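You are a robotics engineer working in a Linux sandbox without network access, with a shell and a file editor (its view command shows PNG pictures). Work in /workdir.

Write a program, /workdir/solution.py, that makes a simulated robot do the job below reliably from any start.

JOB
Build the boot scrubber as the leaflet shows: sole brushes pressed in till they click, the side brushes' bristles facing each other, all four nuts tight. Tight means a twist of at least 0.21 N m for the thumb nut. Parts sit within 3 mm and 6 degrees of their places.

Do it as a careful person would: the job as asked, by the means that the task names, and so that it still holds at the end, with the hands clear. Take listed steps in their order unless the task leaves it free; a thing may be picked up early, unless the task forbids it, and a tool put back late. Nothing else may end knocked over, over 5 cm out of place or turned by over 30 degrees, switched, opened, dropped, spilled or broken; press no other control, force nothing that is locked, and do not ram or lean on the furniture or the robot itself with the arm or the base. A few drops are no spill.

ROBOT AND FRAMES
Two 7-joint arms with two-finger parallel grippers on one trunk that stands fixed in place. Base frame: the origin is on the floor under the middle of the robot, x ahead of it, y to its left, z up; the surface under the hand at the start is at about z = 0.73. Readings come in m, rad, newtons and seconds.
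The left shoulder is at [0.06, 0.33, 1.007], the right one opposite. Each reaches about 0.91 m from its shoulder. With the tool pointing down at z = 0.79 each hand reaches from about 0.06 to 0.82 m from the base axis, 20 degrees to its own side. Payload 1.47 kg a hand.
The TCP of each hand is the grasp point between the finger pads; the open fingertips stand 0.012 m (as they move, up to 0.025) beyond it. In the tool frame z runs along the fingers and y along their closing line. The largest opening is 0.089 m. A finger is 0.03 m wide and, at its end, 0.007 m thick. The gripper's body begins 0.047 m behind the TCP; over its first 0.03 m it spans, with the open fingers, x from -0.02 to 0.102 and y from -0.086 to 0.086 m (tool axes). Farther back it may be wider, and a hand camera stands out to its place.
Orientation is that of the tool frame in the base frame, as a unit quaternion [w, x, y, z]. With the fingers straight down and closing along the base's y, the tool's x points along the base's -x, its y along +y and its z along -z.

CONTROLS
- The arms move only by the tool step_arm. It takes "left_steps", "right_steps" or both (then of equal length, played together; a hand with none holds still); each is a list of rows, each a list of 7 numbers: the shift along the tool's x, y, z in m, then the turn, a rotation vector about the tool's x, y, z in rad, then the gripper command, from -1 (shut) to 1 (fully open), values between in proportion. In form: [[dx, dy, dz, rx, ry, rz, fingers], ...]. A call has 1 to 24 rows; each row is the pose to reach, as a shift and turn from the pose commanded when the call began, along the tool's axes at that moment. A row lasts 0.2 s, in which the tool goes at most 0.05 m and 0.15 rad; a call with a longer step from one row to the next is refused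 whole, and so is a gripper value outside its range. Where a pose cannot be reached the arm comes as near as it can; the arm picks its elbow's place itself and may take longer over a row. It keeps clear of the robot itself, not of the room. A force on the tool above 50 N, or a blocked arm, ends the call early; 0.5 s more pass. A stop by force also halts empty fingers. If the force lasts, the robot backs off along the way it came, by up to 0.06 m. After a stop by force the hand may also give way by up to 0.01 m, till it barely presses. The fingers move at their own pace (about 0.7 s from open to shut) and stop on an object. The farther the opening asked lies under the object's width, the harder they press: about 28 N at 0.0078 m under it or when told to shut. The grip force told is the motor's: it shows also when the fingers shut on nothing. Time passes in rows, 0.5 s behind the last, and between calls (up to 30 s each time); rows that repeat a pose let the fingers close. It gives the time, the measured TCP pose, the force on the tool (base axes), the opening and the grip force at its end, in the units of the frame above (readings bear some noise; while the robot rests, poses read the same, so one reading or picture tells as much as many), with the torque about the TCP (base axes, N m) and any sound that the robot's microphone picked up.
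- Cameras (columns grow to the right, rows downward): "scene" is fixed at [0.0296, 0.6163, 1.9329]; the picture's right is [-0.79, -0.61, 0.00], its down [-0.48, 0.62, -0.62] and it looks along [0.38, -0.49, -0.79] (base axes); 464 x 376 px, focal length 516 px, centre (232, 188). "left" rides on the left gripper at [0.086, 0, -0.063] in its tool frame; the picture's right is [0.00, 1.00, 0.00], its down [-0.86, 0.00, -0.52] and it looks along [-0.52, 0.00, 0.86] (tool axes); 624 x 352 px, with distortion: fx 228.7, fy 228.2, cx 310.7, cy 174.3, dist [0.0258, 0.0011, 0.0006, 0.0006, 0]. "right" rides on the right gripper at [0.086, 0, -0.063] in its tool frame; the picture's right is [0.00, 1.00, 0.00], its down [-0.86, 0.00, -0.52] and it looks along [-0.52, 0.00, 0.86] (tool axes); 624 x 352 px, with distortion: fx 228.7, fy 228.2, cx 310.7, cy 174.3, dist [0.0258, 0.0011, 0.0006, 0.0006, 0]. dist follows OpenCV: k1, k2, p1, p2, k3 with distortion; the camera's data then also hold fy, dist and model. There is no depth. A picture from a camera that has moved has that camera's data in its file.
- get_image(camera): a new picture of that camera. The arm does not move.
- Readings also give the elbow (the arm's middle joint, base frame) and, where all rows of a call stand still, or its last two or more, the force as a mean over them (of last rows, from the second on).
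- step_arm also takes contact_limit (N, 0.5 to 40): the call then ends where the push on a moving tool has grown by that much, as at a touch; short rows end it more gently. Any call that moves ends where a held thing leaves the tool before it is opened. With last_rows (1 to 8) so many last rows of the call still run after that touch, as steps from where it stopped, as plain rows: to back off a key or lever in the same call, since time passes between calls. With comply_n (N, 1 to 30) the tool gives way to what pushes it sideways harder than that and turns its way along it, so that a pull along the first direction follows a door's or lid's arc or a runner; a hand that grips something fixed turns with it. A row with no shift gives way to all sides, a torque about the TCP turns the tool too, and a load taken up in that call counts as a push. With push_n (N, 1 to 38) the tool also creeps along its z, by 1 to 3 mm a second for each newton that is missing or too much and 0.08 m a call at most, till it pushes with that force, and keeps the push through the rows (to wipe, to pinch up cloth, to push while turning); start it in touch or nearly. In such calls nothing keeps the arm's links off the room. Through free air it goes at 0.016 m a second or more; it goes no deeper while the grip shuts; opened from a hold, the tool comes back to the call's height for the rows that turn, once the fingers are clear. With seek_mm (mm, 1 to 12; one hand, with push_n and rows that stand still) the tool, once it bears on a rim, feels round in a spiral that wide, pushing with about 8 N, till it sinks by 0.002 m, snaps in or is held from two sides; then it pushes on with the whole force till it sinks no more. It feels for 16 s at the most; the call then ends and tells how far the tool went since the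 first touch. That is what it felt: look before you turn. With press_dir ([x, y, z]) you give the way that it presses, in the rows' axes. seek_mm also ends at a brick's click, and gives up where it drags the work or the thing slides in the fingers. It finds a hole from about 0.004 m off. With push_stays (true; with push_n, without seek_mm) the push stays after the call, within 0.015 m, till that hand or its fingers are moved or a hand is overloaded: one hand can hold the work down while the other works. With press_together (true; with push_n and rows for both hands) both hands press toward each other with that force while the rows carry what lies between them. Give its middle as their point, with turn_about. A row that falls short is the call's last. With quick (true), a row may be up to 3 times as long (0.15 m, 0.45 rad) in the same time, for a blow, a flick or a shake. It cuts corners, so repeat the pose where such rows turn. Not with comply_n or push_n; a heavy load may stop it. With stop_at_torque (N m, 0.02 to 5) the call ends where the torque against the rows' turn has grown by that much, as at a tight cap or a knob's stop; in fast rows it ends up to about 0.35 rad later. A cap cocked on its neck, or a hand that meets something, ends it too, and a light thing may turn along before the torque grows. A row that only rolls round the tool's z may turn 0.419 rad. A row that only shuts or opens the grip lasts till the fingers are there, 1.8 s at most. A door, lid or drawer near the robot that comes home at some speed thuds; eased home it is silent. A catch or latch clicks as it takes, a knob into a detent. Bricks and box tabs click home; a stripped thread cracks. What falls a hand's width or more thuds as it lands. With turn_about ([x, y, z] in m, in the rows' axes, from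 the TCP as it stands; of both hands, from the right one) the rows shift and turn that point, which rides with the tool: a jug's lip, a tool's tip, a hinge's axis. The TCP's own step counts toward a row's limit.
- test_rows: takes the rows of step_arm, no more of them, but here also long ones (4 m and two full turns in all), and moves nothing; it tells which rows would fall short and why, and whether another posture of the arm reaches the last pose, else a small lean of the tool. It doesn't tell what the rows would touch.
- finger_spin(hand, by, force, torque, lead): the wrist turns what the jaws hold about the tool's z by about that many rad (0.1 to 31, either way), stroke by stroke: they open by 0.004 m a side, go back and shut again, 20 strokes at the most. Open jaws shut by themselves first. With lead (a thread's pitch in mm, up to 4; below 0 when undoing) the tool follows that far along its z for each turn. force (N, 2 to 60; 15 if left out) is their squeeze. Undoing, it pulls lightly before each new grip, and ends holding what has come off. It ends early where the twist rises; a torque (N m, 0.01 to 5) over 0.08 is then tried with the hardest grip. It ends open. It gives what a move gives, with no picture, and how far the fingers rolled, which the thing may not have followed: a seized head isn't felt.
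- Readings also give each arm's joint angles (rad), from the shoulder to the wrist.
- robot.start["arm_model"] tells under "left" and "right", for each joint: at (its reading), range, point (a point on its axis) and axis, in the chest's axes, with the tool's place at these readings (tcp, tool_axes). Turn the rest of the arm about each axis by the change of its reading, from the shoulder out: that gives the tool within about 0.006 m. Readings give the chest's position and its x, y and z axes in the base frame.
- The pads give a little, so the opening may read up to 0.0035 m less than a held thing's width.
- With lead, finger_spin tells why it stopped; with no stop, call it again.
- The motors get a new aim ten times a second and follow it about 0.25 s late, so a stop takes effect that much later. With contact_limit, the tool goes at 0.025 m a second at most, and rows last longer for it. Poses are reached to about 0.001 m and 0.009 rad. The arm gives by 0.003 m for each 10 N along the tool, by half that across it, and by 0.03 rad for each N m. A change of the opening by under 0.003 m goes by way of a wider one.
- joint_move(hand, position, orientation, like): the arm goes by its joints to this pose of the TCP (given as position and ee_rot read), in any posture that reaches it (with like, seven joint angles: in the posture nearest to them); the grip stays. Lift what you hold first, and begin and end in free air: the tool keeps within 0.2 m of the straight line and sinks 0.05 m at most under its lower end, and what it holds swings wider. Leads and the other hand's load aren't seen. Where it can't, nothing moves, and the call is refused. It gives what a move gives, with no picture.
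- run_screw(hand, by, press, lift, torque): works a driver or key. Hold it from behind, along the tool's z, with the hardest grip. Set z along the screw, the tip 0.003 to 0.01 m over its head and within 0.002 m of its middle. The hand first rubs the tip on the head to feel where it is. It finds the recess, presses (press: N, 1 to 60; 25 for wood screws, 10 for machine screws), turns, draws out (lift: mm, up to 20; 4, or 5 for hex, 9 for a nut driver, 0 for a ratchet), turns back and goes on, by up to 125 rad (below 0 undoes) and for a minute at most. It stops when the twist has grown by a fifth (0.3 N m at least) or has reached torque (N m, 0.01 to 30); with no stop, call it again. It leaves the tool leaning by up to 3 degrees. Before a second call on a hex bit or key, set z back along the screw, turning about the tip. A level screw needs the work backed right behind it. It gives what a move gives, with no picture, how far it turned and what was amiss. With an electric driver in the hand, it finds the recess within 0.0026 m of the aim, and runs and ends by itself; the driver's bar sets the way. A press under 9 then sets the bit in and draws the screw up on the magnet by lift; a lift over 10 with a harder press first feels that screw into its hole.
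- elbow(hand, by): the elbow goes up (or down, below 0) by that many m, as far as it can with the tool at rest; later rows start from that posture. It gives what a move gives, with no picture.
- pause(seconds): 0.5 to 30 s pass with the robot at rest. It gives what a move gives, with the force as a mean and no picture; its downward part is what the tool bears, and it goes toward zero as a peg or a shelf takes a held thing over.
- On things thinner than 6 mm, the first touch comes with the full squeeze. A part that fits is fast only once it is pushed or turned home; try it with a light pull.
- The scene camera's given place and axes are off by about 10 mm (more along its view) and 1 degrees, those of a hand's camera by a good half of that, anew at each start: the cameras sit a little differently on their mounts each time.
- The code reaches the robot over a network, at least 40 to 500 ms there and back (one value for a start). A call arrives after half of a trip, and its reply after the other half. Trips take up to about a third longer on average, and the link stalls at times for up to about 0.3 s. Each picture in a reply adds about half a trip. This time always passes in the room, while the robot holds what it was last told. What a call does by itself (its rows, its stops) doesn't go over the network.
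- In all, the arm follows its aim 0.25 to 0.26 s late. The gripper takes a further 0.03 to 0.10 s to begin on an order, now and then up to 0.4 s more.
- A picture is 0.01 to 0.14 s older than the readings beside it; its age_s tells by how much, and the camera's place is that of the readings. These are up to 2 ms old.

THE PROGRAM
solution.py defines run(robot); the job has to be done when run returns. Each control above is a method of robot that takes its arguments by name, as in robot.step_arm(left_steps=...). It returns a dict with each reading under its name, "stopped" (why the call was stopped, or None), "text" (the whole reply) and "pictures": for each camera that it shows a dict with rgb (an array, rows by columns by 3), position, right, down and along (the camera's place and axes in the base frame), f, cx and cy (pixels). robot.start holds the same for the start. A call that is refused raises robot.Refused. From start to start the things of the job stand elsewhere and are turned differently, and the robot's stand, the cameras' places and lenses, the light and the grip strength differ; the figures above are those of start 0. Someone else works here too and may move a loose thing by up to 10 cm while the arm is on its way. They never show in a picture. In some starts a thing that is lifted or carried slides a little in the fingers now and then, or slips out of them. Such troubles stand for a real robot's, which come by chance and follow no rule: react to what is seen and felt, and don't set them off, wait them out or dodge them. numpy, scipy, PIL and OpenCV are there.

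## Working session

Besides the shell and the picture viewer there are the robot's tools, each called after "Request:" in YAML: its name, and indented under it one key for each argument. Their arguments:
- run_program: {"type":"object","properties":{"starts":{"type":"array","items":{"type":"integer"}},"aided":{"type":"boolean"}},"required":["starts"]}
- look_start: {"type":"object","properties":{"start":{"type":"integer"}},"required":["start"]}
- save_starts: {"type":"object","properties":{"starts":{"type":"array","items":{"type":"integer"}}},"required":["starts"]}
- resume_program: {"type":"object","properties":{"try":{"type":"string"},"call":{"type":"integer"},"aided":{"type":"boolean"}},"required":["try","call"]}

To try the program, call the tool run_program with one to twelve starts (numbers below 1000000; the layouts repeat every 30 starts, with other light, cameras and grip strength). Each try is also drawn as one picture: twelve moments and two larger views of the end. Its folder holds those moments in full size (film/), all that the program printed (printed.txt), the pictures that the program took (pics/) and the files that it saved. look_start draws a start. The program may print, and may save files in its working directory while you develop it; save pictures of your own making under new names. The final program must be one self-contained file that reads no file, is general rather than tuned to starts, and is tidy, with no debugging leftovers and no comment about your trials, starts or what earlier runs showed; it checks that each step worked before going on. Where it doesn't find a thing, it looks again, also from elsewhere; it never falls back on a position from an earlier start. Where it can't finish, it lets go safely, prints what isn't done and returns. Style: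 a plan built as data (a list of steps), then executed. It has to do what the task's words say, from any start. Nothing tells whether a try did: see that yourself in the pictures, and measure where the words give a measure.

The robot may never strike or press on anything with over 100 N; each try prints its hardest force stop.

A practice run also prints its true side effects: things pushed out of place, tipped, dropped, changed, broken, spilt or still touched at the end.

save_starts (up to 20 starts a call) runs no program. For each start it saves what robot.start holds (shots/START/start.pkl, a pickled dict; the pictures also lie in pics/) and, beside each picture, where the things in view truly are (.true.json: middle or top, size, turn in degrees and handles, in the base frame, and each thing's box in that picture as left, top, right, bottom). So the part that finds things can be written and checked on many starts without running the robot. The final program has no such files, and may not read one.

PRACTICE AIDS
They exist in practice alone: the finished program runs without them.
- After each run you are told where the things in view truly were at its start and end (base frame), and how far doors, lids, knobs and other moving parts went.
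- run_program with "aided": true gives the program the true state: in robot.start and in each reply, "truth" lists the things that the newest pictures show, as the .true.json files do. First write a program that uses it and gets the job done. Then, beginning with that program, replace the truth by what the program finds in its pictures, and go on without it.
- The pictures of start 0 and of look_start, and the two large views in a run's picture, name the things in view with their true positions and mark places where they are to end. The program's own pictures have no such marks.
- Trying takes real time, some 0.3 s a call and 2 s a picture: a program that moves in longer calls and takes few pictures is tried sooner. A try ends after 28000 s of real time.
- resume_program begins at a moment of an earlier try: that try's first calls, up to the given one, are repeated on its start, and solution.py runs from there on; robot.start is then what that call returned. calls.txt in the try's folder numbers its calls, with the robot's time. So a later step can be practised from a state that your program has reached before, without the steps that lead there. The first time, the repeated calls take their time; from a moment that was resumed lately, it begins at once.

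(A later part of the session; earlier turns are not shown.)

```bash
cd /workdir; cat src/s4_parts.py
```

```text
# ------------------------------------------------------------------------ finding the parts

def is_red(rgb):
    red, green, _, total = channels(rgb)
    return ramp((red - green) / total, 0.16, 0.22) * ramp(red, 95, 125)


def is_brown(rgb):
    red, green, _, total = channels(rgb)
    return ramp((red - green) / total, 0.04, 0.08) * ramp(green, 75, 55) * ramp(red, 135, 110)


def is_black(rgb):
    red, green, blue, total = channels(rgb)
    return ramp(total, 200, 140) * ramp(np.abs(red - blue) / total, 0.12, 0.07) * ramp((green - red) / total, 0.07, 0.04)


def is_wood(rgb):
    return ramp(rgb[..., 0] - rgb[..., 2], 20, 120)


def is_white(rgb):
    red, _, blue, total = channels(rgb)
    return ramp(rgb.min(-1), 110, 150) * ramp(np.abs(red - blue) / total, 0.09, 0.05)


def is_steel(rgb):
    total = channels(rgb)[3]
    return ramp(total, 240, 300) * ramp(np.ptp(rgb, axis=-1) / total, 0.07, 0.04)


@dataclass(eq=False)
class Sign:
    """A patch of colour that gives a part away, and the ways in which the part may rest there."""
    kind: Kind
    test: object
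    patch: Solids
    spot: tuple
    height: float
    rests: list
    least: float


def rests(rolls, turns):
    return [turn(2 * np.pi * k / turns * Z) @ turn(np.radians(roll) * X) for roll in rolls for k in range(turns)]


def strip(half_length, half_width):
    return box(span(half_length), span(half_width), span(1))


SIGNS = [
    Sign(SOLE, is_brown, strip(0.057, 0.016), (0, 0, 0.029), 0.028, rests([0], 1) + rests([90], 2), 0.3),
    Sign(SOLE, is_wood, strip(0.06, 0.009), (0, 0.018, 0.009), 0.036, rests([90], 2), 0.25),
    Sign(SIDE, is_black, strip(0.085, 0.012), (0, 0.025, 0.02), 0.025, rests([0, 90], 2), 0.15),
    Sign(SIDE, is_wood, strip(0.095, 0.013), (0, 0, 0.04), 0.04, rests([0], 2), 0.1),
    Sign(SIDE, is_wood, strip(0.095, 0.02), (0, -0.013, 0.02), 0.051, rests([-90], 1) + rests([-65], 2), 0.3),
    Sign(BAR, is_white, strip(0.07, 0.003), (0, 0, 0.047), 0.047, rests([0], 1), 0.2),
    Sign(BAR, is_white, strip(0.07, 0.003), (0, 0, 0.047), 0.034, rests([35, 58], 2), 0.2),
    Sign(BAR, is_steel, strip(0.07, 0.024), (0, 0, 0.024), 0.008, rests([90], 1) + rests([68], 2), 0.3),
    Sign(SLEEVE, is_white, cylinder(0.01, span(1)), (0, 0, 0.045), 0.045, rests([0], 1), 0.25),
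    Sign(SLEEVE, is_white, strip(0.0225, 0.007), (0, 0, 0.0225), 0.016, [turn(np.pi / 2 * Y)], 0.25),
    Sign(NUT, is_red, cylinder(0.013, span(1)), (0, 0, 0.0105), 0.012, rests([0, 180], 1) + rests([25], 6) + rests([65, 90], 10), 0.15)]
# Along which lines, given by y and z, a long part has a telling colour, and what of it may hide them.
STRIPES = {SOLE: (is_brown, [(0, 0.032)], SOLE_BLOCK), SIDE: (is_black, [(0.03, 0.02)], SIDE_BLOCK),
           BAR: (is_steel, [(0, 0.0481), (0, -0.0001), (0.0031, 0.024), (-0.0031, 0.024)], BAR.solids)}
COATS = {SOLE: (is_wood, is_brown), SIDE: (is_wood, is_black), BAR: (is_steel,)}  # of each of their boxes
PERCHES = (0.0, 0.02, 0.04, 0.06, 0.08, 0.1)  # how far above the floor a part may have come to rest
# How else a long part may lie: off the middle of its sign, with one end up, or leaning to one side.
MISHAPS = ([pose(shift * X) for shift in span(0.018)] + [spin(pitch * Y) for pitch in either_way(0.12, 0.3, 0.5)[1:]]
           + [spin(roll * X) for roll in span(0.4)])
ANYHOW = stiffness_of([0.002] * 3 + [0.05] * 3)
ON_FLOOR = stiffness_of([0.01, 0.01, 1e-6, 1e-6, 1e-6, 0.1])


@dataclass(eq=False)
class Part:
    kind: Kind
    pose: np.ndarray
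    score: float = 0.0

    @property
    def middle(self):
        return carry(self.pose, self.kind.middle)

    @property
    def solids(self):
        return self.kind.solids.at(self.pose)

    @property
    def tilt(self):
        return angle(self.pose[:3, 2], Z)

    @property
    def is_toppled(self):
        return self.tilt > 0.9

    def refit(self, views, stiffness, reaches, others):
        kind = self.kind
        frame, score, _ = fit(views, kind.lying_edges if self.is_toppled else kind.edges, self.pose, kind.middle,
                              stiffness, reaches, kind.solids, others.near(self.middle, 0.2))
        return Part(kind, frame, score * (0.7 + 0.3 * colour_shown(*STRIPES[kind], frame, views)) if kind in STRIPES else score)

    def sought(self, views, stiffness, others):
        """The part fitted afresh. Its long edges would match just as well if it had shifted along them."""
        ends_show = not self.kind.is_round and (self.kind is not BAR or len(views) > 2)
        shifts = either_way(0.008, 0.016) if ends_show else [0.0]
        fits = [Part(self.kind, self.pose @ pose(shift * X)).refit(views, stiffness, (0.004, 0.003, 0.002, 0.0015), others)
                for shift in shifts]
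        return max(fits, key=lambda part: part.score + 0.04 * (part is fits[0]))


def colour_shown(test, lines, body, frame, views):
    """How well the pictures show a stripe of colour on a long part in some pose."""
    points, shares = carry(frame, [[x, y, z] for y, z in lines for x in np.linspace(-0.05, 0.05, 14)]), []
    for view in views:
        pixels, seen = view.project(points)
        seen &= ~(view.blockers + body.at(frame)).hide(view.camera[:3, 3], points)
        shares.extend(test(view.colours(pixels[None]))[0][seen])
    return ramp(np.mean(shares), 0, 0.3) if shares else 0.5


def bluntness(view, bar, height):
    """How widely the picture smears the long edge at some height of a bar that lies flat."""
    across = np.linspace(-0.004, 0.004, 33)
    points = carry(bar.pose, [[[x, 0.003 * np.sign(bar.pose[2, 1]), height + z] for z in across]
                              for x in np.linspace(-0.06, 0.06, 60)])
    pixels, seen = view.project(points)
    seen = seen.all(1) & ~view.blockers.hide(view.camera[:3, 3], points[:, 0])
    change = np.abs(np.diff(view.colours(pixels), axis=1)).sum(2)[seen] ** 2
    return np.median(change.sum(1) / change.max(1)) if seen.any() else np.nan


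def is_reversed(bar, views):
    """Whether a bar that lies flat has its chamfers along the edge that was taken for its foot."""
    return np.nansum([np.log(bluntness(view, bar, 0.0) / bluntness(view, bar, 0.048)) for view in views]) > 0.02


def floor_height(station, points):
    local = carry(inverse(station), points)
    height = np.full(local.shape[:-1], TABLE)
    for (xs, ys), level in ((BOARD_SPAN, BOARD), (PLATE_SPAN, PLATE)):
        height[(local[..., 0] > xs[0]) & (local[..., 0] < xs[1]) & (np.abs(local[..., 1]) < ys[1])] = level
    return height


def best_views(views, point, count):
    """The nearest pictures that show a point."""
    showing = [view for view in views if view.project(point[None])[1][0]
               and not view.blockers.hide(view.camera[:3, 3], point[None])[0]]
    return sorted(showing, key=lambda view: length(view.camera[:3, 3] - point))[:count]


def likelihood(points, clues):
    """How likely a part is at some points, given the places where those of its kind were last."""
    distance = np.min([length((points - clue)[..., :2]) for clue in clues], 0) if clues else 0
    return 1 - 0.3 * ramp(distance, 0.12, 0.2)


def spots_of(sign, views, station, perch, clues):
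    """Frames under the places where the sign shows best, if it stands on a perch of some height."""
    pitch, reach = 0.002, sign.patch.halves[0, 0] + 0.014
    grid = level_grid(np.eye(4), (-0.29, 0.4), span(0.62), 0, ZOOM * pitch)
    points = carry(station, grid)
    points[..., 2] = floor_height(station, points) + perch + sign.height
    yaws = [0.0] if sign.patch.rounds[0] else np.arange(36) * np.pi / 36
    inner, outer = sign.patch, sign.patch.grown(0.008)
    share = np.prod(inner.halves[0, :2]) / np.prod(outer.halves[0, :2])
    score, frame = best_match(consensus(views, points, sign.test), grid, {
        yaw: (stencil(inner, yaw, reach, pitch) - stencil(outer, yaw, reach, pitch)) / (1 - share) for yaw in yaws})
    cells = finer(grid)
    score *= likelihood(carry(station, cells), clues) ** 2
    for _ in range(sign.kind.count + 6):
        if score.max() < sign.least:
            break
        found = frame(peak(score))
        yield shifted(station @ found, (floor_height(np.eye(4), found[:3, 3]) + perch) * Z)
        score[outer.at(found).grown(0.004).distance(cells.reshape(-1, 3)).reshape(score.shape) < 0] = 0


def coat_shown(kind, frames, views, masks):
    """For many poses of a long part, how well the pictures show the colours of its long faces."""
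    normals, score = np.repeat([Y, -Y, Z, -Z], 6, 0), 1
    for frame, half, test in zip(kind.solids.frames, kind.solids.halves, COATS[kind]):
        own = carry(frame, half * (normals + np.outer(np.tile(np.linspace(-0.95, 0.95, 6), 4), X)))
        is_bare, turns = kind.solids.distance(own + 0.002 * normals) > 0, frames[:, :3, :3].swapaxes(1, 2)
        points, outward = own[is_bare] @ turns + frames[:, None, :3, 3], normals[is_bare] @ turns
        shown = count = 0
        for view in views:
            pixels, seen = view.project(points)
            seen &= (outward * (view.camera[:3, 3] - points)).sum(2) > 0.04
            shown += (cv2.remap(masks[view, test], pixels.astype(np.float32), None, cv2.INTER_LINEAR) * seen).sum(1)
            count += seen.sum(1)
        score = score * (0.1 + shown / (count + 6))
    return score


def leaning_parts(kind, clue, views, station, others):
    """Guesses at a long part that leans steeply near a clue, from a random search by its colours."""
    views, random = best_views(views, clue, 9), np.random.default_rng(0)
    masks = {(view, test): view.mask(test, others) for view in views for test in COATS[kind]}

    def rate(guesses):
        """Poses and scores for rows of x, y, perch, yaw, pitch and roll."""
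        frames, middles = np.tile(np.eye(4), (len(guesses), 1, 1)), guesses[:, :3].copy()
        frames[:, :3, :3] = Rotation.from_euler('ZYX', guesses[:, 3:]).as_matrix()
        middles[:, 2] += floor_height(station, middles) + np.abs(frames[:, 2, :3]) @ np.ptp(kind.skin, axis=0) / 2
        frames[:, :3, 3] = middles - frames[:, :3, :3] @ kind.middle
        return frames, coat_shown(kind, frames, views, masks) * (others.distance(middles) > 0.003)

    low, high = np.r_[clue[:2] - 0.14, -0.01, -np.pi, 0.25, -np.pi], np.r_[clue[:2] + 0.14, 0.05, np.pi, 1.25, np.pi]
    guesses = random.uniform(low, high, (40, 500, 6))
    guesses = np.array([lot[rate(lot)[1].argmax()] for lot in guesses])
    for scale in np.geomspace(1, 0.1, 14):
        lots = guesses[:, None] + scale * random.normal(0, [0.015, 0.015, 0.01, 0.2, 0.15, 0.4], (40, 40, 6))
        lots[..., 2::2], lots[:, 0] = np.clip(lots[..., 2::2], low[2::2], high[2::2]), guesses
        guesses = lots[np.arange(40), rate(lots.reshape(-1, 6))[1].reshape(40, 40).argmax(1)]
    parts = []
    for part in sorted((Part(kind, *rated) for rated in zip(*rate(guesses))), key=lambda part: -part.score):
        if all(length(part.middle - other.middle) > 0.03 or angle(part.pose[:3, 1], other.pose[:3, 1]) > 0.7 for other in parts):
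            parts.append(part)
    return parts[:3]


def shaken(part, views, others):
    """The best fit that random jumps from a rough guess lead to."""
    views, random, best = best_views(views, part.middle, 6), np.random.default_rng(0), Part(part.kind, part.pose)
    for jump in range(60 if views else 0):
        frame = twisted(best.pose, min(jump, 1) * random.normal(0, [0.008] * 3 + [0.13] * 3), best.middle)
        trial = Part(part.kind, frame).refit(views, ANYHOW, (0.008, 0.005, 0.005, 0.003, 0.002), others)
        best = max(best, trial, key=lambda each: each.score)
        if best.score > 0.65:
            break
    return best.sought(views, ANYHOW, others) if views else best


def identify(sign, spot, views, station, others):
    """The part in that pose which explains the pictures of a spot best."""
    kind, views = sign.kind, best_views(views, carry(spot, sign.height * Z), 6)
    if not views:
        return Part(kind, spot)
    loose = stiffness_of([0.002, 0.002, 0.001] + [0.1 if kind.is_round else 0.02] * 3)

    def tried(rest, change=np.eye(4)):
        frame = spot @ change @ pose(rotation=rest) @ pose(-np.array(sign.spot))
        guess = Part(kind, shifted(frame, (spot[2, 3] - carry(frame, kind.skin)[:, 2].min()) * Z))
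        return guess.refit(views, loose, (0.008, 0.005, 0.003), others), rest

    guesses = []
    for rest in sign.rests:
        guesses.append(tried(rest))
        if kind.is_round and guesses[-1][0].score > 0.75:
            break
    guesses.sort(key=lambda guess: -guess[0].score)
    if guesses[0][0].score < 0.15:
        return guesses[0][0]
    if not kind.is_round and guesses[0][0].score < 0.7:
        guesses += [tried(rest, change) for _, rest in guesses[:2] for change in MISHAPS]
        guesses.sort(key=lambda guess: -guess[0].score)
    best = max((guess.refit(views, loose, (0.005, 0.003, 0.003, 0.002, 0.0015), others) for guess, _ in guesses[:3]),
               key=lambda guess: guess.score)
    if not kind.is_round:
        best = best.sought(views, stiffness_of([0.002] * 3 + [0.08, 0.03, 0.03], best.pose[:3, :3]), others)
    return settled(best, views, station, others)


def settled(part, views, station, others):
    """The part laid squarely on its floor, unless the pictures show that it leans or rests on something."""
    if part.kind is NUT and part.tilt < 0.16 and part.pose[2, 3] < floor_height(station, part.middle) - 0.0028:
        # Its knob is too low to be standing on the boss.
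        part = Part(NUT, part.pose @ pose(0.021 * Z, turn(np.pi * Y))).refit(views, ON_FLOOR, (0.002,), others)
    kind, up = part.kind, part.pose[:3, 2]
    if kind.is_round:
        across = unit(np.cross(Z, up)) if abs(up[2]) < 0.995 else station[:3, 1]
        across = unit(across - up * (across @ up))
        part = Part(kind, pose(part.pose[:3, 3], np.c_[np.cross(across, up), across, up]), part.score)
    top = max((sign * axis for axis in part.pose[:3, :3].T for sign in (1, -1)), key=lambda axis: axis[2])
    level = twisted(part.pose, np.r_[0, 0, 0, angle(top, Z) * unit(np.cross(top, Z))], part.middle)
    points = carry(level, kind.skin)
    gap = (points[:, 2] - floor_height(station, points)).min()
    if angle(top, Z) > (0.16 if kind.is_round or kind is BAR else 0.06) or gap > 0.004:
        return part
    level = Part(kind, shifted(level, -gap * (gap > -0.004) * Z)).refit(views, ON_FLOOR, (0.003, 0.002, 0.0015), others)
    return level if level.score > part.score - 0.1 else part


def confirmed(part, views, station, others):
    """A part seen earlier, fitted afresh to new pictures."""
    views = best_views(views, part.middle, 6)
    if not views:
        return Part(part.kind, part.pose)
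    loose = stiffness_of([0.002, 0.002, 0.001, 0.02, 0.02, 0.02])
    return settled(part.sought(views, loose, others), views, station, others)


def overlap(first, second):
    points = np.r_[carry(second.pose, second.kind.skin), second.solids.frames[:, :3, 3]]
    return clearance(first.solids, points) < -0.003 or length(first.middle - second.middle) < 0.012


def plausibility(part, views, station, others, loose):
    """A real part cuts into nothing, rests on something and shows in several pictures."""
    points = carry(part.pose, part.kind.skin)
    if np.mean(others.distance(points) < -0.001) > 0.09 or clearance(others, part.middle[None]) < 0:
        return 0.0
    floors = FLOORS.at(station)
    supports = floors + FITTINGS.at(station) + others + bundle(other.solids for other in loose)
    doubts = [clearance(floors, points) < -0.0035, clearance(supports, points) > 0.005,
              len(best_views(views, part.middle, 3)) < 3]
    return 0.8 ** sum(doubts)


def find_parts(kind, count, views, station, others, earlier):
    """Up to `count` parts of a kind that are not among the `others`, the best seen first.

    `earlier` lists parts of all kinds where they were last known to be.
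    """
    found, clues = [], [part.middle for part in earlier if part.kind is kind]

    def taken():
        return others + bundle(part.solids for part in found if part.score > 0.6)

    def candidates():
        for perch, sign in itertools.product(PERCHES if earlier else PERCHES[:2], SIGNS):
            for spot in spots_of(sign, views, station, perch, clues) if sign.kind is kind else ():
                if clearance(taken(), carry(spot, [0.8 * sign.height * Z])) > 0:
                    yield identify(sign, spot, views, station, others)
        for clue in clues[::-1] if kind in COATS else ():
            for guess in leaning_parts(kind, clue, views, station, taken()):
                yield shaken(guess, views, others)

    for part in candidates() if count else ():
        part.score *= likelihood(part.middle, clues) * plausibility(part, views, station, others, earlier)
        rivals = [other for other in found if overlap(other, part)]
        if part.score > max([0.4] + [rival.score for rival in rivals]):
            found = [other for other in found if other not in rivals] + [part]
        if sum(part.score > 0.6 for part in found) >= count:
            break
    return sorted(found, key=lambda part: -part.score)[:count]


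def leaflet_frame(x, y, yaw):
    return pose([x, y, TABLE], turn(yaw * Z) @ turn(LEAFLET_LEAN * Y))


def find_leaflet(views, station):
    """The leaflet that stands behind the base, from the white margins of its foot and sides."""
    def margins(out):
        half = LEAFLET_WIDTH / 2
        return ([[0, y, -out] for y in np.linspace(-half, half, 14)[1:-1]]
                + [[0, y, z] for y in span(half + out) for z in np.linspace(0.02, 0.2, 8)])

    frames = np.array([station @ leaflet_frame(*place) for place in itertools.product(
        np.arange(0.17, 0.25, 0.008), np.arange(-0.08, 0.081, 0.008), np.arange(-0.24, 0.25, 0.03))])
    points = np.array(margins(-0.006) + margins(0.006)) @ frames[:, :3, :3].swapaxes(1, 2) + frames[:, None, :3, 3]
    score = 0
    for view in views:
        pixels, seen = view.project(points)
        inside, outside = np.split(ramp(view.colours(pixels).min(-1), 90, 150), 2, axis=1)
        score = score + ((inside - outside) * np.logical_and(*np.split(seen, 2, axis=1))).sum(1)
    return LEAFLET.at(frames[score.argmax()])
```

```bash
cd /workdir; cat src/s5_plan.py
```

```text
# --------------------------------------------------------------------------------- the plan

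@dataclass(eq=False)
class Step:
    text: str
    kind: Kind
    seat: np.ndarray    # the part's final pose in the station's frame
    rise: float         # how far above that it meets the walls or the studs
    past: float         # how far above it, at most, the part is past every rim on which it could catch
    proud: float = 0.0  # how far above it the part is let go, to be screwed down


def seat_at(x, y, height, yaw=0.0):
    return pose([x, y, PLATE + height], turn(yaw * Z))


def corner(x, y):
    return ('far ' if x > 0 else 'near ') + ('left' if y > 0 else 'right')


PLAN = (
    [Step(f'sole brush in the {name} pocket', SOLE, seat_at(POCKETS[index], 0, 0, np.pi / 2), 0.008, 0.005)
     for name, index in (('far', 2), ('near', 0), ('middle', 1))]
    + [Step(f'mud bar in the {name} slot', BAR, seat_at(x, 0, 0, np.pi / 2), 0.020, 0.015)
       for name, x in zip(('near', 'far'), SLOTS)]
    + [Step(f'sleeve on the {corner(x, y)} stud', SLEEVE, seat_at(x, y, 0), 0.099, 0.07) for x, y in STUDS]
    + [Step(f'{name} side brush on its studs', SIDE, seat_at(0, y, 0.045, yaw), 0.054, 0.03)
       for name, y, yaw in (('left', 0.092, np.pi), ('right', -0.092, 0.0))]
    + [Step(f'thumb nut tight on the {corner(x, y)} stud', NUT, seat_at(x, y, 0.085), 0.014, 0.0115, 0.008)
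       for x, y in STUDS])


# ----------------------------------------------------------------------------------- grasps

@dataclass(eq=False)
class Grasp:
    tool: np.ndarray  # in the part's frame
    width: float
    pitch: float
    cost: float
    is_straight: bool = False
    is_rough: bool = False  # only good for getting the part out of a bad place


def grasps_of(kind, width, height, depths, offsets, pitches, yaws=(0.0,), rolls=(0.0,)):
    """Ways to pinch a part at some height over its middle, the fingertips reaching `depth` past that point."""
    grasps = []
    for depth, offset, pitch, yaw, roll in itertools.product(depths, offsets, pitches, yaws, rolls):
        along, aside = (0, offset) if kind.is_round else (offset, 0)
        tool = (pose(kind.middle, turn(roll * X)) @ pose([along, 0, height], downward(yaw, pitch))
                @ pose([aside, 0, depth - fingertip(width)]))
        cost = 100 * (depths[0] - depth) + (60 if kind.is_round else 20) * abs(offset) + 2 * abs(pitch)
        if kind.solids.distance(carry(tool, HAND_SKIN)).min() > 0.004:
            grasps.append(Grasp(tool, width, pitch, cost + 0.1 * (pitch < 0), pitch == 0 and aside == 0))
    return sorted(grasps, key=lambda grasp: grasp.cost)


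GRASPS = {
    SOLE: grasps_of(SOLE, 0.036, -0.008, (0.008, 0.003), either_way(0.006, 0.012, 0.025), either_way(0.15, 0.3)),
    BAR: grasps_of(BAR, 0.006, 0.012, (0.010, 0.001), either_way(0.02), either_way(0.2, 0.4)),
    SLEEVE: grasps_of(SLEEVE, 0.02, 0.0165, (0.007, 0.003), either_way(0.008), either_way(0.25, 0.5, 0.8, 1.0, 1.5)),
    SIDE: grasps_of(SIDE, 0.051, 0.008, (0.010, 0.004), either_way(0.02, 0.04), either_way(0.2), (0.0, np.pi)),
    NUT: grasps_of(NUT, 0.029, 0.0025, (0.0065, 0.004), either_way(0.008),
                   either_way(0.3, 0.6, 0.8, 1.0, 1.25, 1.5, 1.85))}
GRASPS[NUT] += grasps_of(NUT, 0.029, 0.0025, (0.0,), either_way(0.008, 0.011), either_way(2.5, 2.65)[1:])
# For the long parts when they have toppled over.
SIDEWAYS = {
    SOLE: grasps_of(SOLE, 0.04, 0.008, (0.008,), either_way(0.04), (0.0,), (0.0, np.pi), [np.pi / 2]),
    BAR: grasps_of(BAR, 0.048, 0.0, (0.005, 0.0017, 0.0), either_way(0.03, 0.04, 0.052), (0.0,), (0.0, np.pi), [np.pi / 2]),
    SIDE: grasps_of(SIDE, 0.04, -0.004, (0.008,), either_way(0.04), (0.0,), (0.0, np.pi), span(np.pi / 2))}
# Shut fingers just over a sole brush's bristles.
PRESS = Grasp(pose((0.046 + fingertip(0.0)) * Z, downward(0.0)), 0.0, 0.0, 0.0, True)
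LOOK_BACK = 0.07


def alike(kind, frame):
    """The poses in which the part fills the same place."""
    count = 12 if kind.is_round else 1 if kind is SIDE else 2
    frames = [frame @ spin(2 * np.pi * k / count * Z) for k in range(count)]
    if kind is SLEEVE and abs(frame[2, 2]) < 0.7:
        frames += [each @ pose(2 * kind.middle, turn(np.pi * Y)) for each in frames]
    return frames


def attitude_of(part):
    """The way a part is set down when it is only to be moved: upright, or on its side as it lies."""
    if not part.is_toppled:
        return np.eye(3)
    return turn(np.pi / 2 * (Y if part.kind.is_round else X * np.sign(part.pose[2, 1])))


def grasps_for(part):
    return SIDEWAYS[part.kind] if part.is_toppled and not part.kind.is_round else GRASPS[part.kind]


def pinch(points):
    """The span of some points, given from the fingertips, between the pads; and how aslant the pads bear on them."""
    points = points[(np.abs(points[:, 0]) < 0.015) & (points[:, 2] < 0.004)]
    held = points[points[:, 2] < -0.001]
    if len(held) < 20:
        return 0.0, 0.0, np.inf
    low, high = held[:, 1].min(), held[:, 1].max()
    first, second = held[held[:, 1] < low + 0.0007], held[held[:, 1] > high - 0.0007]
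    stagger = length(first[:, None, ::2] - second[:, ::2]).min() / (high - low + 1e-6)
    flare = max(low - points[:, 1].min(), points[:, 1].max() - high) / 0.005
    return low, high, max(stagger, flare)


def rough_grasps(part, station):
    """Ways to pinch a part from above, however it leans."""
    kind, along, skin, grasps = part.kind, part.pose[:3, 0], part.solids.skin(0.0025), []
    yaws, offsets = heading(along) + np.arange(2) * np.pi, either_way(0.015, 0.03, 0.045)
    if kind.is_round:
        yaws, offsets = np.r_[yaws, yaws + np.pi / 2, heading(station[:, 0]) + np.arange(8) * np.pi / 4], [0.0]
    for yaw, offset, pitch, roll, depth in itertools.product(
            yaws, offsets, either_way(0.3, 0.6), either_way(0.2), (0.0095, 0.0075, 0.0055, 0.0035, 0.0015, -0.001, -0.005)):
        tips = pose(part.middle + offset * along, downward(yaw, pitch) @ turn(roll * X)) @ pose(depth * Z)
        low, high, slant = pinch(carry(inverse(tips), skin))
        tool = inverse(part.pose) @ tips @ pose([0, (low + high) / 2, -fingertip(high - low)])
        if slant < 0.45 and kind.solids.distance(carry(tool, HAND_SKIN)).min() > 0.004:
            lean = 0.0 if kind.is_round else np.arctan(tool[0, 2] / tool[0, 0])
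            cost = 1 - 100 * depth + 20 * abs(offset) + 2 * abs(pitch) + 2 * abs(lean) + 2 * abs(roll) + 3 * slant
            grasps.append(Grasp(tool, high - low, np.clip(lean, -0.7, 0.7), cost, is_rough=True))
    return sorted(grasps, key=lambda grasp: grasp.cost)


def set_down(place, grasp):
    """The poses in which a part may be let go at a place.

    It leans there if it is held roughly, and so may a nut, which topples onto its boss.
    """
    kind, pitch = place.kind, np.clip(grasp.pitch, -1.05, 1.05)
    if not grasp.is_rough and (kind is not NUT or place.is_toppled or pitch == grasp.pitch):
        return alike(kind, place.pose)
    tool = pose(rotation=downward(heading(place.pose[:, 0]), pitch))
    frame, count = tool @ inverse(grasp.tool), 12 if kind.is_round else 2
    lowest = min(carry(frame, kind.skin)[:, 2].min(), carry(tool, finger_skin(grasp.width))[:, 2].min() - 0.002)
    frame = shifted(frame, -np.r_[carry(frame, kind.middle)[:2], lowest])
    return [pose([*place.middle[:2], BOARD], turn(2 * np.pi * k / count * Z)) @ frame for k in range(count)]


@dataclass(eq=False)
class Move:
    """An arm takes a part with a grasp and brings it to a place."""
    arm: Arm
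    part: Part
    hold: np.ndarray  # the part's pose, among those alike, to which the grasp refers
    grasp: Grasp
    opening: float
    place: Part
    goal: np.ndarray  # the part's pose when it is let go
    is_final: bool
    cost: float
    onward: object = None  # the other arm's move, if that takes the part over in the air


class Planner:
    """Chooses the part, the arm and the grasp for a step, by way of a free spot if need be."""

    def __init__(self, arms, station, fixed, loose, shunned):
        self.arms, self.station, self.fixed, self.loose = arms, station, fixed, loose
        self.floors, self.shunned, self.known = FLOORS.at(station), shunned, {}

    def obstacles(self, without=None):
        return self.fixed + TRUNK + bundle(part.solids for part in self.loose if part is not without)

    def stance(self, arm, tool, width, obstacles, away, rooms):
        """The cost of gripping at a pose and the room to leave beside each finger, or None.

        The hand must also be able to draw back by the shift `away`.
        """
        stretches = [arm.chain.stretch(frame) for frame in (tool, shifted(tool, away))]
        if min(stretches) < 0.14 or max(stretches) > 0.64 or tool[2, 2] > -0.45:
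            return None
        if any(length(carry(tool, -0.2 * Z)[:2] - other.rest[:2, 3]) < 0.15 for other in self.arms if other is not arm):
            return None
        obstacles, shut = obstacles.near(tool[:3, 3], 0.32), carry(tool, finger_skin(width))
        body = carry(tool, HAND_SKIN)
        if clearance(self.floors, np.r_[shut, body]) < 0.0012:
            return None
        close = obstacles.near(tool[:3, 3], 0.13)
        free = min(clearance(obstacles, body) - 0.002, clearance(close, shut))
        if free < 0.0015:
            return None
        best = None
        for room in rooms:
            opened = carry(tool, finger_skin(min(width + 2 * room, OPEN)))
            left = min(free, clearance(close, opened), clearance(self.floors, opened) + 0.006)
            if len(rooms) > 1:
                left = min(left, room)
            if best and left <= best[0]:
                continue
            best = left, room
            if left >= 0.008:
                break
        if best[0] < 0.0015 or clearance(obstacles, body + away) < 0.0035:
            return None
        for frame in (tool, shifted(tool, away)):
            angles = arm.chain.solve(frame, 0.12)
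            if angles is None or clearance(self.fixed, arm.chain.forearm(angles)) < 0.06:
                return None
        strain = ramp(max(stretches), 0.58, 0.64) + ramp(min(stretches), 0.22, 0.14)
        mishaps = sum(other is arm and length(frame[:3, 3] - tool[:3, 3]) < 0.02
                      and length(turn_of(inverse(frame) @ tool)) < 0.7 for other, frame in self.shunned)
        return 2 * ramp(best[0], 0.008, 0.0015) ** 2 + 0.5 * strain + mishaps ** 2, best[1]

    def best_stance(self, arm, grasp, frames, obstacles, away, rooms):
        """The cheapest stance among like poses of a part: its cost, its room and that pose."""
        def outlook(frame):
            tool = frame @ grasp.tool
            return 0.15 * (1 + tool[:2, 0] @ unit(self.station[:2, 3] - tool[:2, 3] + 1e-6))

        best = None
        for frame in sorted(frames, key=outlook):
            if best and outlook(frame) >= best[0]:
                break
            tool = frame @ grasp.tool
            shift = -LOOK_BACK * tool[:3, 2] if away is None else away
            stance = self.stance(arm, tool, grasp.width, obstacles, shift, rooms)
            if stance and (not best or stance[0] + outlook(frame) < best[0]):
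                best = stance[0] + outlook(frame), stance[1], frame
        return best

    def taking(self, arm, grasp, part, lifted):
        key = arm, grasp, part
            frames = [part.pose] if grasp.is_rough else alike(part.kind, part.pose)
            self.known[key] = self.best_stance(arm, grasp, frames, self.obstacles(lifted), None,
                                               (0.012, 0.008, 0.0055, 0.004, 0.003))

    def leaving(self, arm, grasp, place, rise, lifted):
        key = arm, grasp, place, rise
            self.known[key] = self.best_stance(arm, grasp, set_down(place, grasp), self.obstacles(lifted),
                                               (rise + 0.014) * Z, (0.003,))

    def move(self, part, place, rise, is_final, lifted, limit=np.inf, grasps=None):
        """The cheapest way to bring a part to a place in one go, or None."""
        best = None
        for grasp, arm in itertools.product(grasps or grasps_for(part), self.arms):
            if grasp.cost + 0.2 >= limit:
                break
            if is_final and part.kind is NUT and not grasp.is_straight:
                continue
            if max(length(thing.middle[:2] - arm.chain.shoulder[:2]) for thing in (part, place)) > 0.85:
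                continue
            start = self.taking(arm, grasp, part, lifted)
            end = start and grasp.cost + start[0] < limit and self.leaving(arm, grasp, place, rise, lifted)
            if end and grasp.cost + start[0] + end[0] < limit:
                limit = grasp.cost + start[0] + end[0]
                best = Move(arm, part, start[2], grasp, grasp.width + 2 * start[1], place, end[2], is_final, limit)
        return best

    def meeting(self, giver, first, taker, second):
        """A pose in the air at which one arm can take a part from the other, or None."""
        reaching = carry(second.tool, np.r_[HAND_SKIN, finger_skin(second.width + 0.024)])
        if clearance((HAND + fingers(first.width + 0.01)).at(first.tool), reaching) < 0.016:
            return None
        down, across = unit(first.tool[:3, 2] + second.tool[:3, 2]), unit(first.tool[:3, 2] - second.tool[:3, 2])
        level = np.c_[giver.side * X, -giver.side * Y, -Z] @ np.array([np.cross(across, down), across, down])
        for y, x, yaw in itertools.product(either_way(0.1), (0.5, 0.42, 0.58), either_way(0.4, 0.8)):
            frame = pose([x, y, STUD_TOP + 0.09], turn(yaw * Z) @ level) @ pose(-first.tool[:3, 3])
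            if all(self.stance(arm, frame @ grasp.tool, grasp.width, self.obstacles().grown(0.015),
                               -LOOK_BACK * (frame @ grasp.tool)[:3, 2], (0.012,))
                   for arm, grasp in ((giver, first), (taker, second))):
                return frame
        return None

    def relay(self, part, seat, rise):
        """A way to right a toppled part, by handing it from one arm to the other; or None."""
        ways = [(first.cost + start[0] + second.cost + end[0], giver, first, start, taker, second, end)
                for giver, taker in itertools.permutations(self.arms)
                for first in SIDEWAYS.get(part.kind, []) if (start := self.taking(giver, first, part, part))
                for second in GRASPS[part.kind] if (end := self.leaving(taker, second, seat, rise, part))]
        for _, giver, first, start, taker, second, end in sorted(ways, key=lambda way: way[0]):
            frame = self.meeting(giver, first, taker, second)
            if frame is not None:
                place = Part(part.kind, frame)
                onward = Move(taker, place, frame, second, second.width + 0.024, seat, end[2], True, 0.0)
                return Move(giver, part, start[2], first, first.width + 2 * start[1], place, frame, False, 0.0, onward)
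        return None

    def free_spots(self, kind, attitude=np.eye(3)):
        """Places on the board for a part, those that both arms reach well coming first."""
        obstacles, spots = self.obstacles(), []
        lying = pose(rotation=attitude) @ pose(-kind.middle)
        lying = shifted(lying, -carry(lying, kind.skin)[:, 2].min() * Z)
        yaws = np.pi / 2 * np.arange(4 if kind is SIDE or attitude[2, 2] < 0.5 else 1 if kind.is_round else 2)
        for x, y, yaw in itertools.product((-0.176, -0.13, -0.07, 0.0, 0.07), np.arange(-0.39, 0.4, 0.03), yaws):
            frame = self.station @ pose([x, y, BOARD], turn(yaw * Z)) @ lying
            points = carry(frame, kind.skin[::3])
            rim = points + 0.008 * unit((points - carry(frame, kind.middle)) * [1, 1, 0])
            if (floor_height(self.station, rim) == BOARD).all():
                room = clearance(obstacles.near(frame[:3, 3], 0.16), points)
                if room > 0.012:
                    reach = [length(frame[:2, 3] - arm.chain.shoulder[:2]) for arm in self.arms]
                    cost = max(reach) + 0.3 * ramp(room, 0.05, 0.012) + 0.3 * ramp(min(reach), 0.33, 0.23)
                    spots.append((cost, Part(kind, frame)))
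        return [spot for _, spot in sorted(spots, key=lambda entry: entry[0])[:30]]

    def make_room(self, parts, seat):
        """Shifts to a free spot what lies on the seat, or one of the parts, or else one of their neighbours."""
        def gap(other, things):
            return min(clearance(thing.solids, carry(other.pose, other.kind.skin)) for thing in things)

        grazing = Planner(self.arms, self.station, self.fixed.grown(-0.004), self.loose, self.shunned)
        neighbours = sorted(self.loose, key=lambda other: gap(other, parts + [seat]))
        for part in dict.fromkeys([other for other in self.loose if gap(other, [seat]) < 0.02] + parts
                                  + [other for other in neighbours if gap(other, parts + [seat]) < 0.07]):
            spots, rough = self.free_spots(part.kind, attitude_of(part)), rough_grasps(part, self.station)
            for (planner, grasps), spot in itertools.product(((self, None), (self, rough), (grazing, rough)), spots):
                move = planner.move(part, spot, 0.0, False, part, grasps=grasps)
                if move:
                    return move
        return None

    def shelter(self, arm):
        """A free spot for the part that an arm holds, and the part's pose when it is let go there."""
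        source = arm.move.part
        for attitude in (np.eye(3), attitude_of(source)):
            for spot in sorted(self.free_spots(source.kind, attitude), key=lambda spot: length(spot.middle - arm.pose[:3, 3])):
                stance = self.leaving(arm, arm.move.grasp, spot, 0.0, None)
                if stance:
                    return spot, stance[2]
        return source, arm.move.hold

    def handiest(self, part, grasp):
        """The arm that is best placed to work on a fitted part, and the part's pose to which the grasp refers."""
        stances = [(stance[0], arm, stance[2]) for arm in self.arms
                   for stance in [self.leaving(arm, grasp, part, LOOK_BACK, None)] if stance]
        if not stances:
            raise Setback(f'no hand can get at the {part.kind.name}')
        return min(stances, key=lambda stance: stance[0])[1:]

    def choose(self, step):
        parts = [part for part in self.loose if part.kind is step.kind]
        if not parts:
            raise Setback(f'no loose {step.kind.name} is in sight')
        seat, rise, best = Part(step.kind, shifted(self.station @ step.seat, step.proud * Z)), step.rise - step.proud, None
        for part in parts:
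            best = self.move(part, seat, rise, True, part, best.cost if best else np.inf) or best
        limit = best.cost - 1.5 if best else np.inf
        for spot, part in itertools.product(self.free_spots(step.kind) if limit > 1.5 else [], parts):
            move = self.move(part, spot, 0.0, False, part, limit)
            onward = move and self.move(spot, seat, rise, True, None, limit - move.cost)
            if onward:
                best, limit = move, move.cost + onward.cost - 0.5
        for part in parts:
            best = best or self.relay(part, seat, rise)
        best = best or self.make_room(parts, seat)
        if not best:
            raise Setback(f'no hand can get at a {step.kind.name}')
        return best
```

```bash
cd /workdir; sed -n 1,330p src/s6_work.py
```

```text
# -------------------------------------------------------------------- moving and looking round

HOVER = STUD_TOP + 0.03
HEADROOM = 0.012
SLIDE = 0.015  # how far a part may slide down in the fingers at a time
TOUR = [(0.03, 0.10, -1), (-0.08, 0.38, -1), (0.08, 0.31, 1), (-0.2, 0.08, 1), (-0.2, 0.33, 1)]
DETOURS = [(0, 0, 0), (0.07, 0.06, 0.7), (-0.03, -0.06, -0.7)]


def bend(start, goal, via, swivel, timing, count):
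    """Poses along two straight legs; the tool turns during the share `timing` of the way."""
    corners = np.array([start[:2, 3], via, goal[:2, 3]])
    knots = np.cumsum(np.r_[0, length(np.diff(corners, axis=0)) + 0.001])
    shares = np.linspace(0, 1, count)
    turns, rest = ramp(shares, *timing)[:, None], turn_of(inverse(start) @ spin(-swivel * Z) @ goal)
    frames = np.tile(np.eye(4), (count, 1, 1))
    frames[:, :2, 3] = np.transpose([np.interp(shares * knots[-1], knots, corner) for corner in corners.T])
    frames[:, :3, :3] = (Rotation.from_rotvec(turns * swivel * Z).as_matrix() @ start[:3, :3]
                         @ Rotation.from_rotvec(turns * rest).as_matrix())
    return frames


class Terrain:
    """A height map of the table, on which everything stands a little wider than it is."""

    PITCH = 0.003

    def __init__(self, station, solids):
        self.station, self.grid = station, level_grid(np.eye(4), (0, 1.2), span(0.9), 0, self.PITCH)
        self.floor, points = floor_height(station, self.grid), solids.skin(self.PITCH)
        heights = self.floor.copy()
        np.maximum.at(heights, self.cells(points), points[:, 2])
        self.heights = ndimage.maximum_filter(heights, 5)

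    def cells(self, points):
        index = np.rint((points[..., :2] - self.grid[0, 0, :2]) / self.PITCH).astype(int)
        return tuple(np.moveaxis(np.clip(index, 0, np.array(self.floor.shape) - 1), -1, 0))

    def skim(self, frames, outline):
        """The poses at the heights at which an outline just clears everything."""
        points = outline @ frames[:, :3, :3].swapaxes(1, 2) + frames[:, None, :3, 3]
        frames[:, 2, 3] += SLIDE + 0.002 + (self.heights[self.cells(points)] - points[..., 2]).max(1)
        return frames

    def hazard(self, track):
        """How badly a part would fare if it fell on this track: from a height, near the edge, onto others."""
        cells = self.cells(track)
        near_edge = ramp(carry(inverse(self.station), track)[:, 0], -0.02, -0.22)
        on_others = self.heights[cells] > self.floor[cells] + 0.012
        harm = (track[:, 2] - self.floor[cells]) * (1 + 3 * near_edge + 2 * on_others)
        return length(np.diff(track, axis=0)) @ (harm[1:] + harm[:-1])


class Bench:
    """What is known of the table, and how the arms move over it and look at it."""

    def __init__(self, robot):
        self.robot, self.arms = robot, [Arm(robot, 'left'), Arm(robot, 'right')]
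        self.station, self.leaflet, self.done, self.loose = None, Solids(), [], []
        self.astray = []  # parts where they left the fingers, till they are seen again
        self.parked, self.tours, self.shunned = set(), 0, []

    def built(self, steps=None):
        return (STUD_SOLIDS + bundle(step.kind.solids.at(step.seat) for step in steps or self.done)).at(self.station)

    def clutter(self, without=None):
        return self.built() + bundle(part.solids for part in self.loose if part is not without)

    def planner(self):
        fixed = (FITTINGS + WALLS).at(self.station) + self.leaflet + self.built()
        return Planner(self.arms, self.station, fixed, self.loose, self.shunned)

    def view(self, arm, reply):
        return View(arm, reply['pictures'][arm.name], bundle(each.solids() for each in self.arms))

    def look(self, arm):
        return self.view(arm, self.robot.get_image(camera=arm.name))

    def has_room(self, arm, frame, room):
        """Whether the arm reaches a pose with that much room between its hand and the walls."""
        walls = Solids() if self.station is None else WALLS.at(self.station) + self.leaflet
        return clearance(walls, carry(frame, arm.outline())) > room and arm.chain.solve(frame) is not None

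    def raised(self, arm, frame, level):
        """A pose within reach over the given one, in which the hand and its load are above a level."""
        frame = shifted(frame, max(0, level - carry(frame, arm.outline())[:, 2].min()) * Z)
        inward = unit((arm.chain.shoulder - frame[:3, 3]) * [1, 1, 0])
        for pull, way, roll in itertools.product((0, 0.01, 0.02, 0.04, 0.07, 0.1, 0.15),
                                                 (inward, Y, -inward, unit(inward + Y)), (0, 0.3, -0.3)):
            target = shifted(frame, pull * way) @ spin(roll * Z)
            if self.has_room(arm, target, 0.025):
                return target
        raise Setback(f'the {arm.name} hand cannot get up from there')

    def rise(self, arm):
        """Goes straight up as far as there is room, and on to the height for travelling."""
        top, lifted = self.raised(arm, arm.aim, HOVER), arm.aim
        for height in np.arange(top[2, 3] - arm.aim[2, 3], 0.001, -0.01)[::-1]:
            if self.has_room(arm, shifted(arm.aim, height * Z), 0.025):
                lifted = shifted(arm.aim, height * Z)
            elif lifted is not arm.aim:
                break
        for target in (lifted, top):
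            if not np.allclose(target, arm.aim, atol=0.002):
                arm.line(target, step=0.02, settle=1)

    def is_free(self, arm, postures):
        """Whether the hand and its load keep clear of everything as the joints pass through postures."""
        obstacles = TRUNK + bundle(other.solids() + other.load() for other in self.arms if other is not arm)
        if self.station is not None:
            obstacles = obstacles + FLOORS.at(self.station) + self.planner().obstacles()
        outline, rooms = arm.outline(), []
        for first, second in itertools.pairwise(postures):
            for angles in np.linspace(first, second, 2 + int(np.abs(second - first).max() / 0.12)):
                frame = arm.chain.forward(angles)[0]
                rooms.append(clearance(obstacles.near(carry(frame, -0.1 * Z), 0.26), carry(frame, outline)))
        return min(rooms) > min(0.022, rooms[0] - 0.004, rooms[-1] - 0.004)

    def routes(self, arm, target):
        """Lists of poses that end at the target, the more direct ones first."""
        hub = np.array([0.42, arm.side * 0.15, 0])
        yield [target]
        for level, inset in ((HOVER + 0.06, 0), (HOVER + 0.03, 0.1), (HOVER + 0.16, 0), (HOVER + 0.12, 0.16)):
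            first, last = (self.raised(arm, shifted(frame, inset * unit((hub - frame[:3, 3]) * [1, 1, 0])), level)
                           for frame in (arm.aim, target))
            yield from ([first, target], [last, target], [first, last, target])
        for yaw in (0, 1.5, -1.5, 2.5):
            yield [first, pose(hub + 1.12 * Z, downward(np.pi + yaw)), last, target]

    def swing(self, arm, target):
        arm.raise_elbow()
        refusals = 0
        for route in self.routes(arm, target):
            postures = [arm.chain.solve(frame) for frame in route]
            if all(angles is not None for angles in postures) and self.is_free(arm, [arm.angles] + postures):
                self.parked.discard(arm)
                if all(arm.swing(frame, angles) for frame, angles in zip(route, postures)):
                    return
                refusals += 1
                if refusals > 5:
                    break
        raise Setback(f'the {arm.name} arm has no free way')

    def park(self, arm):
        if arm not in self.parked:
            self.swing(arm, arm.rest)
            self.parked.add(arm)

    def travel(self, arm, target):
        for other in self.arms:
            if other is not arm:
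                self.park(other)
        self.swing(arm, target)

    def low_ways(self, arm, goal):
        """Lists of poses that skim over the table to above a goal, the least hazardous first."""
        start, outline = arm.aim, arm.outline()
        postures = [arm.chain.solve(frame) for frame in (start, goal)]
        if any(angles is None for angles in postures):
            return
        rough = (postures[1] - postures[0])[[0, 6]] @ np.sign(arm.chain.forward(postures[0])[2][[0, 6], 2])
        swivel = rough + np.angle(complex(*goal[:2, 1]) / complex(*start[:2, 1]) * np.exp(-1j * rough))
        unknown = bundle(box(span(0.12, x), span(0.12, y), span(0.001, z + 0.02))
                         for x, y, z in (part.middle for part in self.astray))
        terrain = Terrain(self.station, FITTINGS.at(self.station) + self.leaflet + self.clutter() + unknown)
        vias = level_grid(self.station, (-0.2, 0.15), span(0.42), 0, 0.04)[..., :2].reshape(-1, 2)
        legs = length(vias - start[:2, 3]) + length(vias - goal[:2, 3])

        def hazard(way):
            frames = terrain.skim(bend(start, goal, way[0], swivel, way[2], 32), outline[::2])
            return terrain.hazard(np.r_[[start], frames, [goal]][:, :3] @ np.r_[arm.held.middle, 1])

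        ways = [(via, leg, timing) for via, leg in zip(vias, legs) if leg < legs.min() + 0.3
                for timing in ((0, 0.5), (0.1, 0.9), (0.5, 1))]
        for via, leg, timing in sorted(ways, key=hazard)[:120]:
            count = 4 + int(max(leg / 0.008, (abs(swivel) + angle(start[:3, 2], goal[:3, 2])) / np.ptp(timing) / 0.07))
            frames = terrain.skim(bend(start, goal, via, swivel, timing, count), outline)
            frames[:, 2, 3] = ndimage.minimum_filter1d(ndimage.maximum_filter1d(frames[:, 2, 3], 7), 5)
            frames[-1, 2, 3] = max(frames[-1, 2, 3], goal[2, 3])
            yield frames

    def can_follow(self, arm, frames):
        """Whether the arm gets through a list of poses, while its elbow drifts aside as it will."""
        chain, angles = arm.chain, arm.angles
        obstacles = WALLS.at(self.station) + bundle(other.solids() for other in self.arms if other is not arm)
        for frame in frames:
            angles = chain.approach(angles, frame, may_swivel=True)
            if (angles is None or chain.room(angles) < 0.1 or abs(angles[Chain.SWIVEL]) > 1.3
                    or not 0.13 < chain.stretch(frame) < 0.642 or clearance(obstacles, chain.forearm(angles)) < 0.08
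                    or clearance(obstacles + TRUNK, carry(frame, HAND_SKIN)) < 0.004):
                return False
        return True

    def ferry(self, arm, goal):
        """Carries a part to above a goal, low over the table so that it cannot fall far."""
        self.account(self.done)
        for way in self.low_ways(arm, goal):
            frames = [between(first, second, share) for first, second in itertools.pairwise(way)
                      for count in [1 + int(length(second[:3, 3] - first[:3, 3]) / 0.04)]
                      for share in np.arange(1, count + 1) / count]
            if self.can_follow(arm, [way[0]] + frames):
                if arm.line(way[0], step=0.008, touch=15) and arm.follow(frames, touch=8):
                    return arm.raise_elbow()
                arm.held = Part(arm.held.kind, shifted(arm.held.pose, -SLIDE * arm.pose[2, :3]))
                raise Setback(f'the {arm.held.kind.name} met something on its way and may have slid')
        self.rise(arm)
        self.travel(arm, self.raised(arm, goal, HOVER))

    def looks(self, arm, stops):
        """Pictures from poses given as x, y, z, yaw and pitch, each drawn in to where the arm reaches."""
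        views, shoulder = [], arm.chain.shoulder[:2]
        if arm.opening < OPEN:
            arm.grip(OPEN)
        for x, y, z, yaw, pitch in stops:
            outward = [x, y] - shoulder
            place = shoulder + unit(outward) * np.clip(length(outward), 0.27, 0.62 if pitch else 0.66)
            with contextlib.suppress(Setback):
                self.travel(arm, self.raised(arm, pose([*place, z], downward(yaw, pitch)), HOVER))
                views.append(self.look(arm))
        return views

    def circle(self, arm, point):
        """Close pictures of a point from all round."""
        x, y, _ = point
        bearing = heading(point - arm.chain.shoulder)
        return self.looks(arm, [(x, y, 0.93, bearing + arm.side * (0.6 + 1.7 * k), 0) for k in range(4)])

    def tour(self, arm):
        """Pictures of the arm's half of the table, from other places on each round."""
        ahead, aside, swivel = DETOURS[self.tours % len(DETOURS)]
        return self.looks(arm, [(*carry(self.station, [x + ahead, arm.side * (y + aside), 1.0]),
                                 arm.side * (facing * np.pi / 2 + swivel), 0.3) for x, y, facing in TOUR])

    def find_station(self, views):
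        """Finds the base, calibrates both cameras on it and finds all the parts."""
        for arm in self.arms:
            arm.gain = white_balance([view for view in views if view.arm is arm])
        self.station = find_plate(views)
        if self.station is None:
            raise Setback("the scrubber's base is not in sight")
        self.leaflet = LEAFLET.grown(0.04).at(self.station @ leaflet_frame(0.205, 0, 0))
        stations, survey = [], []
        for arm in self.arms:
            close, wide = self.circle(arm, self.station[:3, 3]), self.tour(arm)
            if min(len(close), len(wide)) < 3:
                raise Setback(f'the {arm.name} camera could not be brought over the base')
            stations.append(calibrate(arm, close, wide + [view for view in views if view.arm is arm], self.station))
            survey += close + wide
        if length(stations[0][:3, 3] - stations[1][:3, 3]) > 0.002:
            raise Setback('the two cameras disagree about the base')
        self.station = between(*stations, 0.5)
        self.leaflet = find_leaflet(survey, self.station)
        self.find_loose(survey, [])

    def follow_station(self, views):
        """Moves the station's frame where the pictures show that the base has been pushed."""
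        others = self.clutter() + bundle(arm.load() for arm in self.arms)
        stays, moved = (fit(views, BASE_EDGES, self.station, PLATE * Z, ON_FLOOR, reaches, others=others)
                        for reaches in ((), (0.005, 0.003, 0.002, 0.001)))
        if moved[1] > max(0.45, stays[1] + 0.1) and moved[2] > 30:
            self.station = moved[0]

    def account(self, fitted):
        """Forgets where parts left the fingers, unless one of their kind is still missing."""
        parts = fitted + [part for part in self.loose if part.score > 0.55] + [arm.held for arm in self.arms if arm.held]
        self.astray = [part for part in self.astray if sum(other.kind is part.kind for other in parts) < part.kind.count]

    def find_loose(self, views, fitted):
        """Brings the list of loose parts up to date, given the steps whose parts are fitted."""
        built = self.built(fitted) + self.leaflet + WALLS.at(self.station)
        for kind in KINDS:
            count = kind.count - sum(step.kind is kind for step in fitted)
            known = [confirmed(part, views, self.station, built) for part in self.loose if part.kind is kind]
            if sum(part.score > 0.55 for part in known) != count:
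                known = find_parts(kind, count, views, self.station, built, self.loose + self.astray)
            self.loose = [part for part in self.loose if part.kind is not kind] + known
        self.account(fitted)

    def survey(self):
        """Pictures of the whole table, and close ones of the place where a part was last let go."""
        self.tours += 1
        views = []
        for arm in self.arms:
            views += self.tour(arm)
            for part in self.astray[-1:]:
                if (part.middle[1] > 0) == (arm.side > 0):
                    views += self.circle(arm, part.middle)
        self.follow_station(views)
        return views


# ---------------------------------------------------------------------------------- the work

NEARLY_THERE = stiffness_of([0.004, 0.004, 0.0005, 0.01, 0.01, 0.03])
LYING_THERE = stiffness_of([0.004, 0.004, 0.0005, 0.05, 0.05, 0.03])
ON_SEAT = stiffness_of([0.0008, 0.0008, 0.003, 0.02, 0.02, 0.02])
IN_HAND = [0.003, 0.0004, 0.004, 0.003, 0.02, 0.004]
TWIST, THREAD_PITCH = 0.3, 1.25
ROUNDS = 16


class Job(Bench):
    """Carries out the steps of the plan."""

    def begin(self):
        views = [self.view(arm, self.robot.start) for arm in self.arms]
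        for attempt in range(4):
            try:
                return self.find_station(views)
            except Setback as setback:
                print(f'Looking again: {setback}.')
                self.tours += 1
                views = [view for arm in self.arms for view in self.looks(
                    arm, [(0.5, arm.side * y, 1.12, 0.3 * attempt - arm.side * np.pi / 2, 0) for y in (0.0, 0.2)])]
        raise Setback("the scrubber's base was not found")

    def grab(self, move, tool):
        """Goes along the fingers to a pose and shuts them on the part; else it draws back."""
        arm, name, outlook = move.arm, move.part.kind.name, move.arm.aim
        arm.move = move
        if not (arm.line(tool @ pose(-0.035 * Z), step=0.005, touch=6) and arm.line(arm.exact(tool), step=0.004, touch=6)):
            arm.line(outlook, step=0.01)
            raise Setback(f'the fingers met something on their way to the {name}')
        arm.grip(0)
        if not arm.holds_squarely():
            arm.grip(move.opening)
            arm.line(outlook, step=0.01)
            raise Setback(f'the fingers did not close on the {name}')
```

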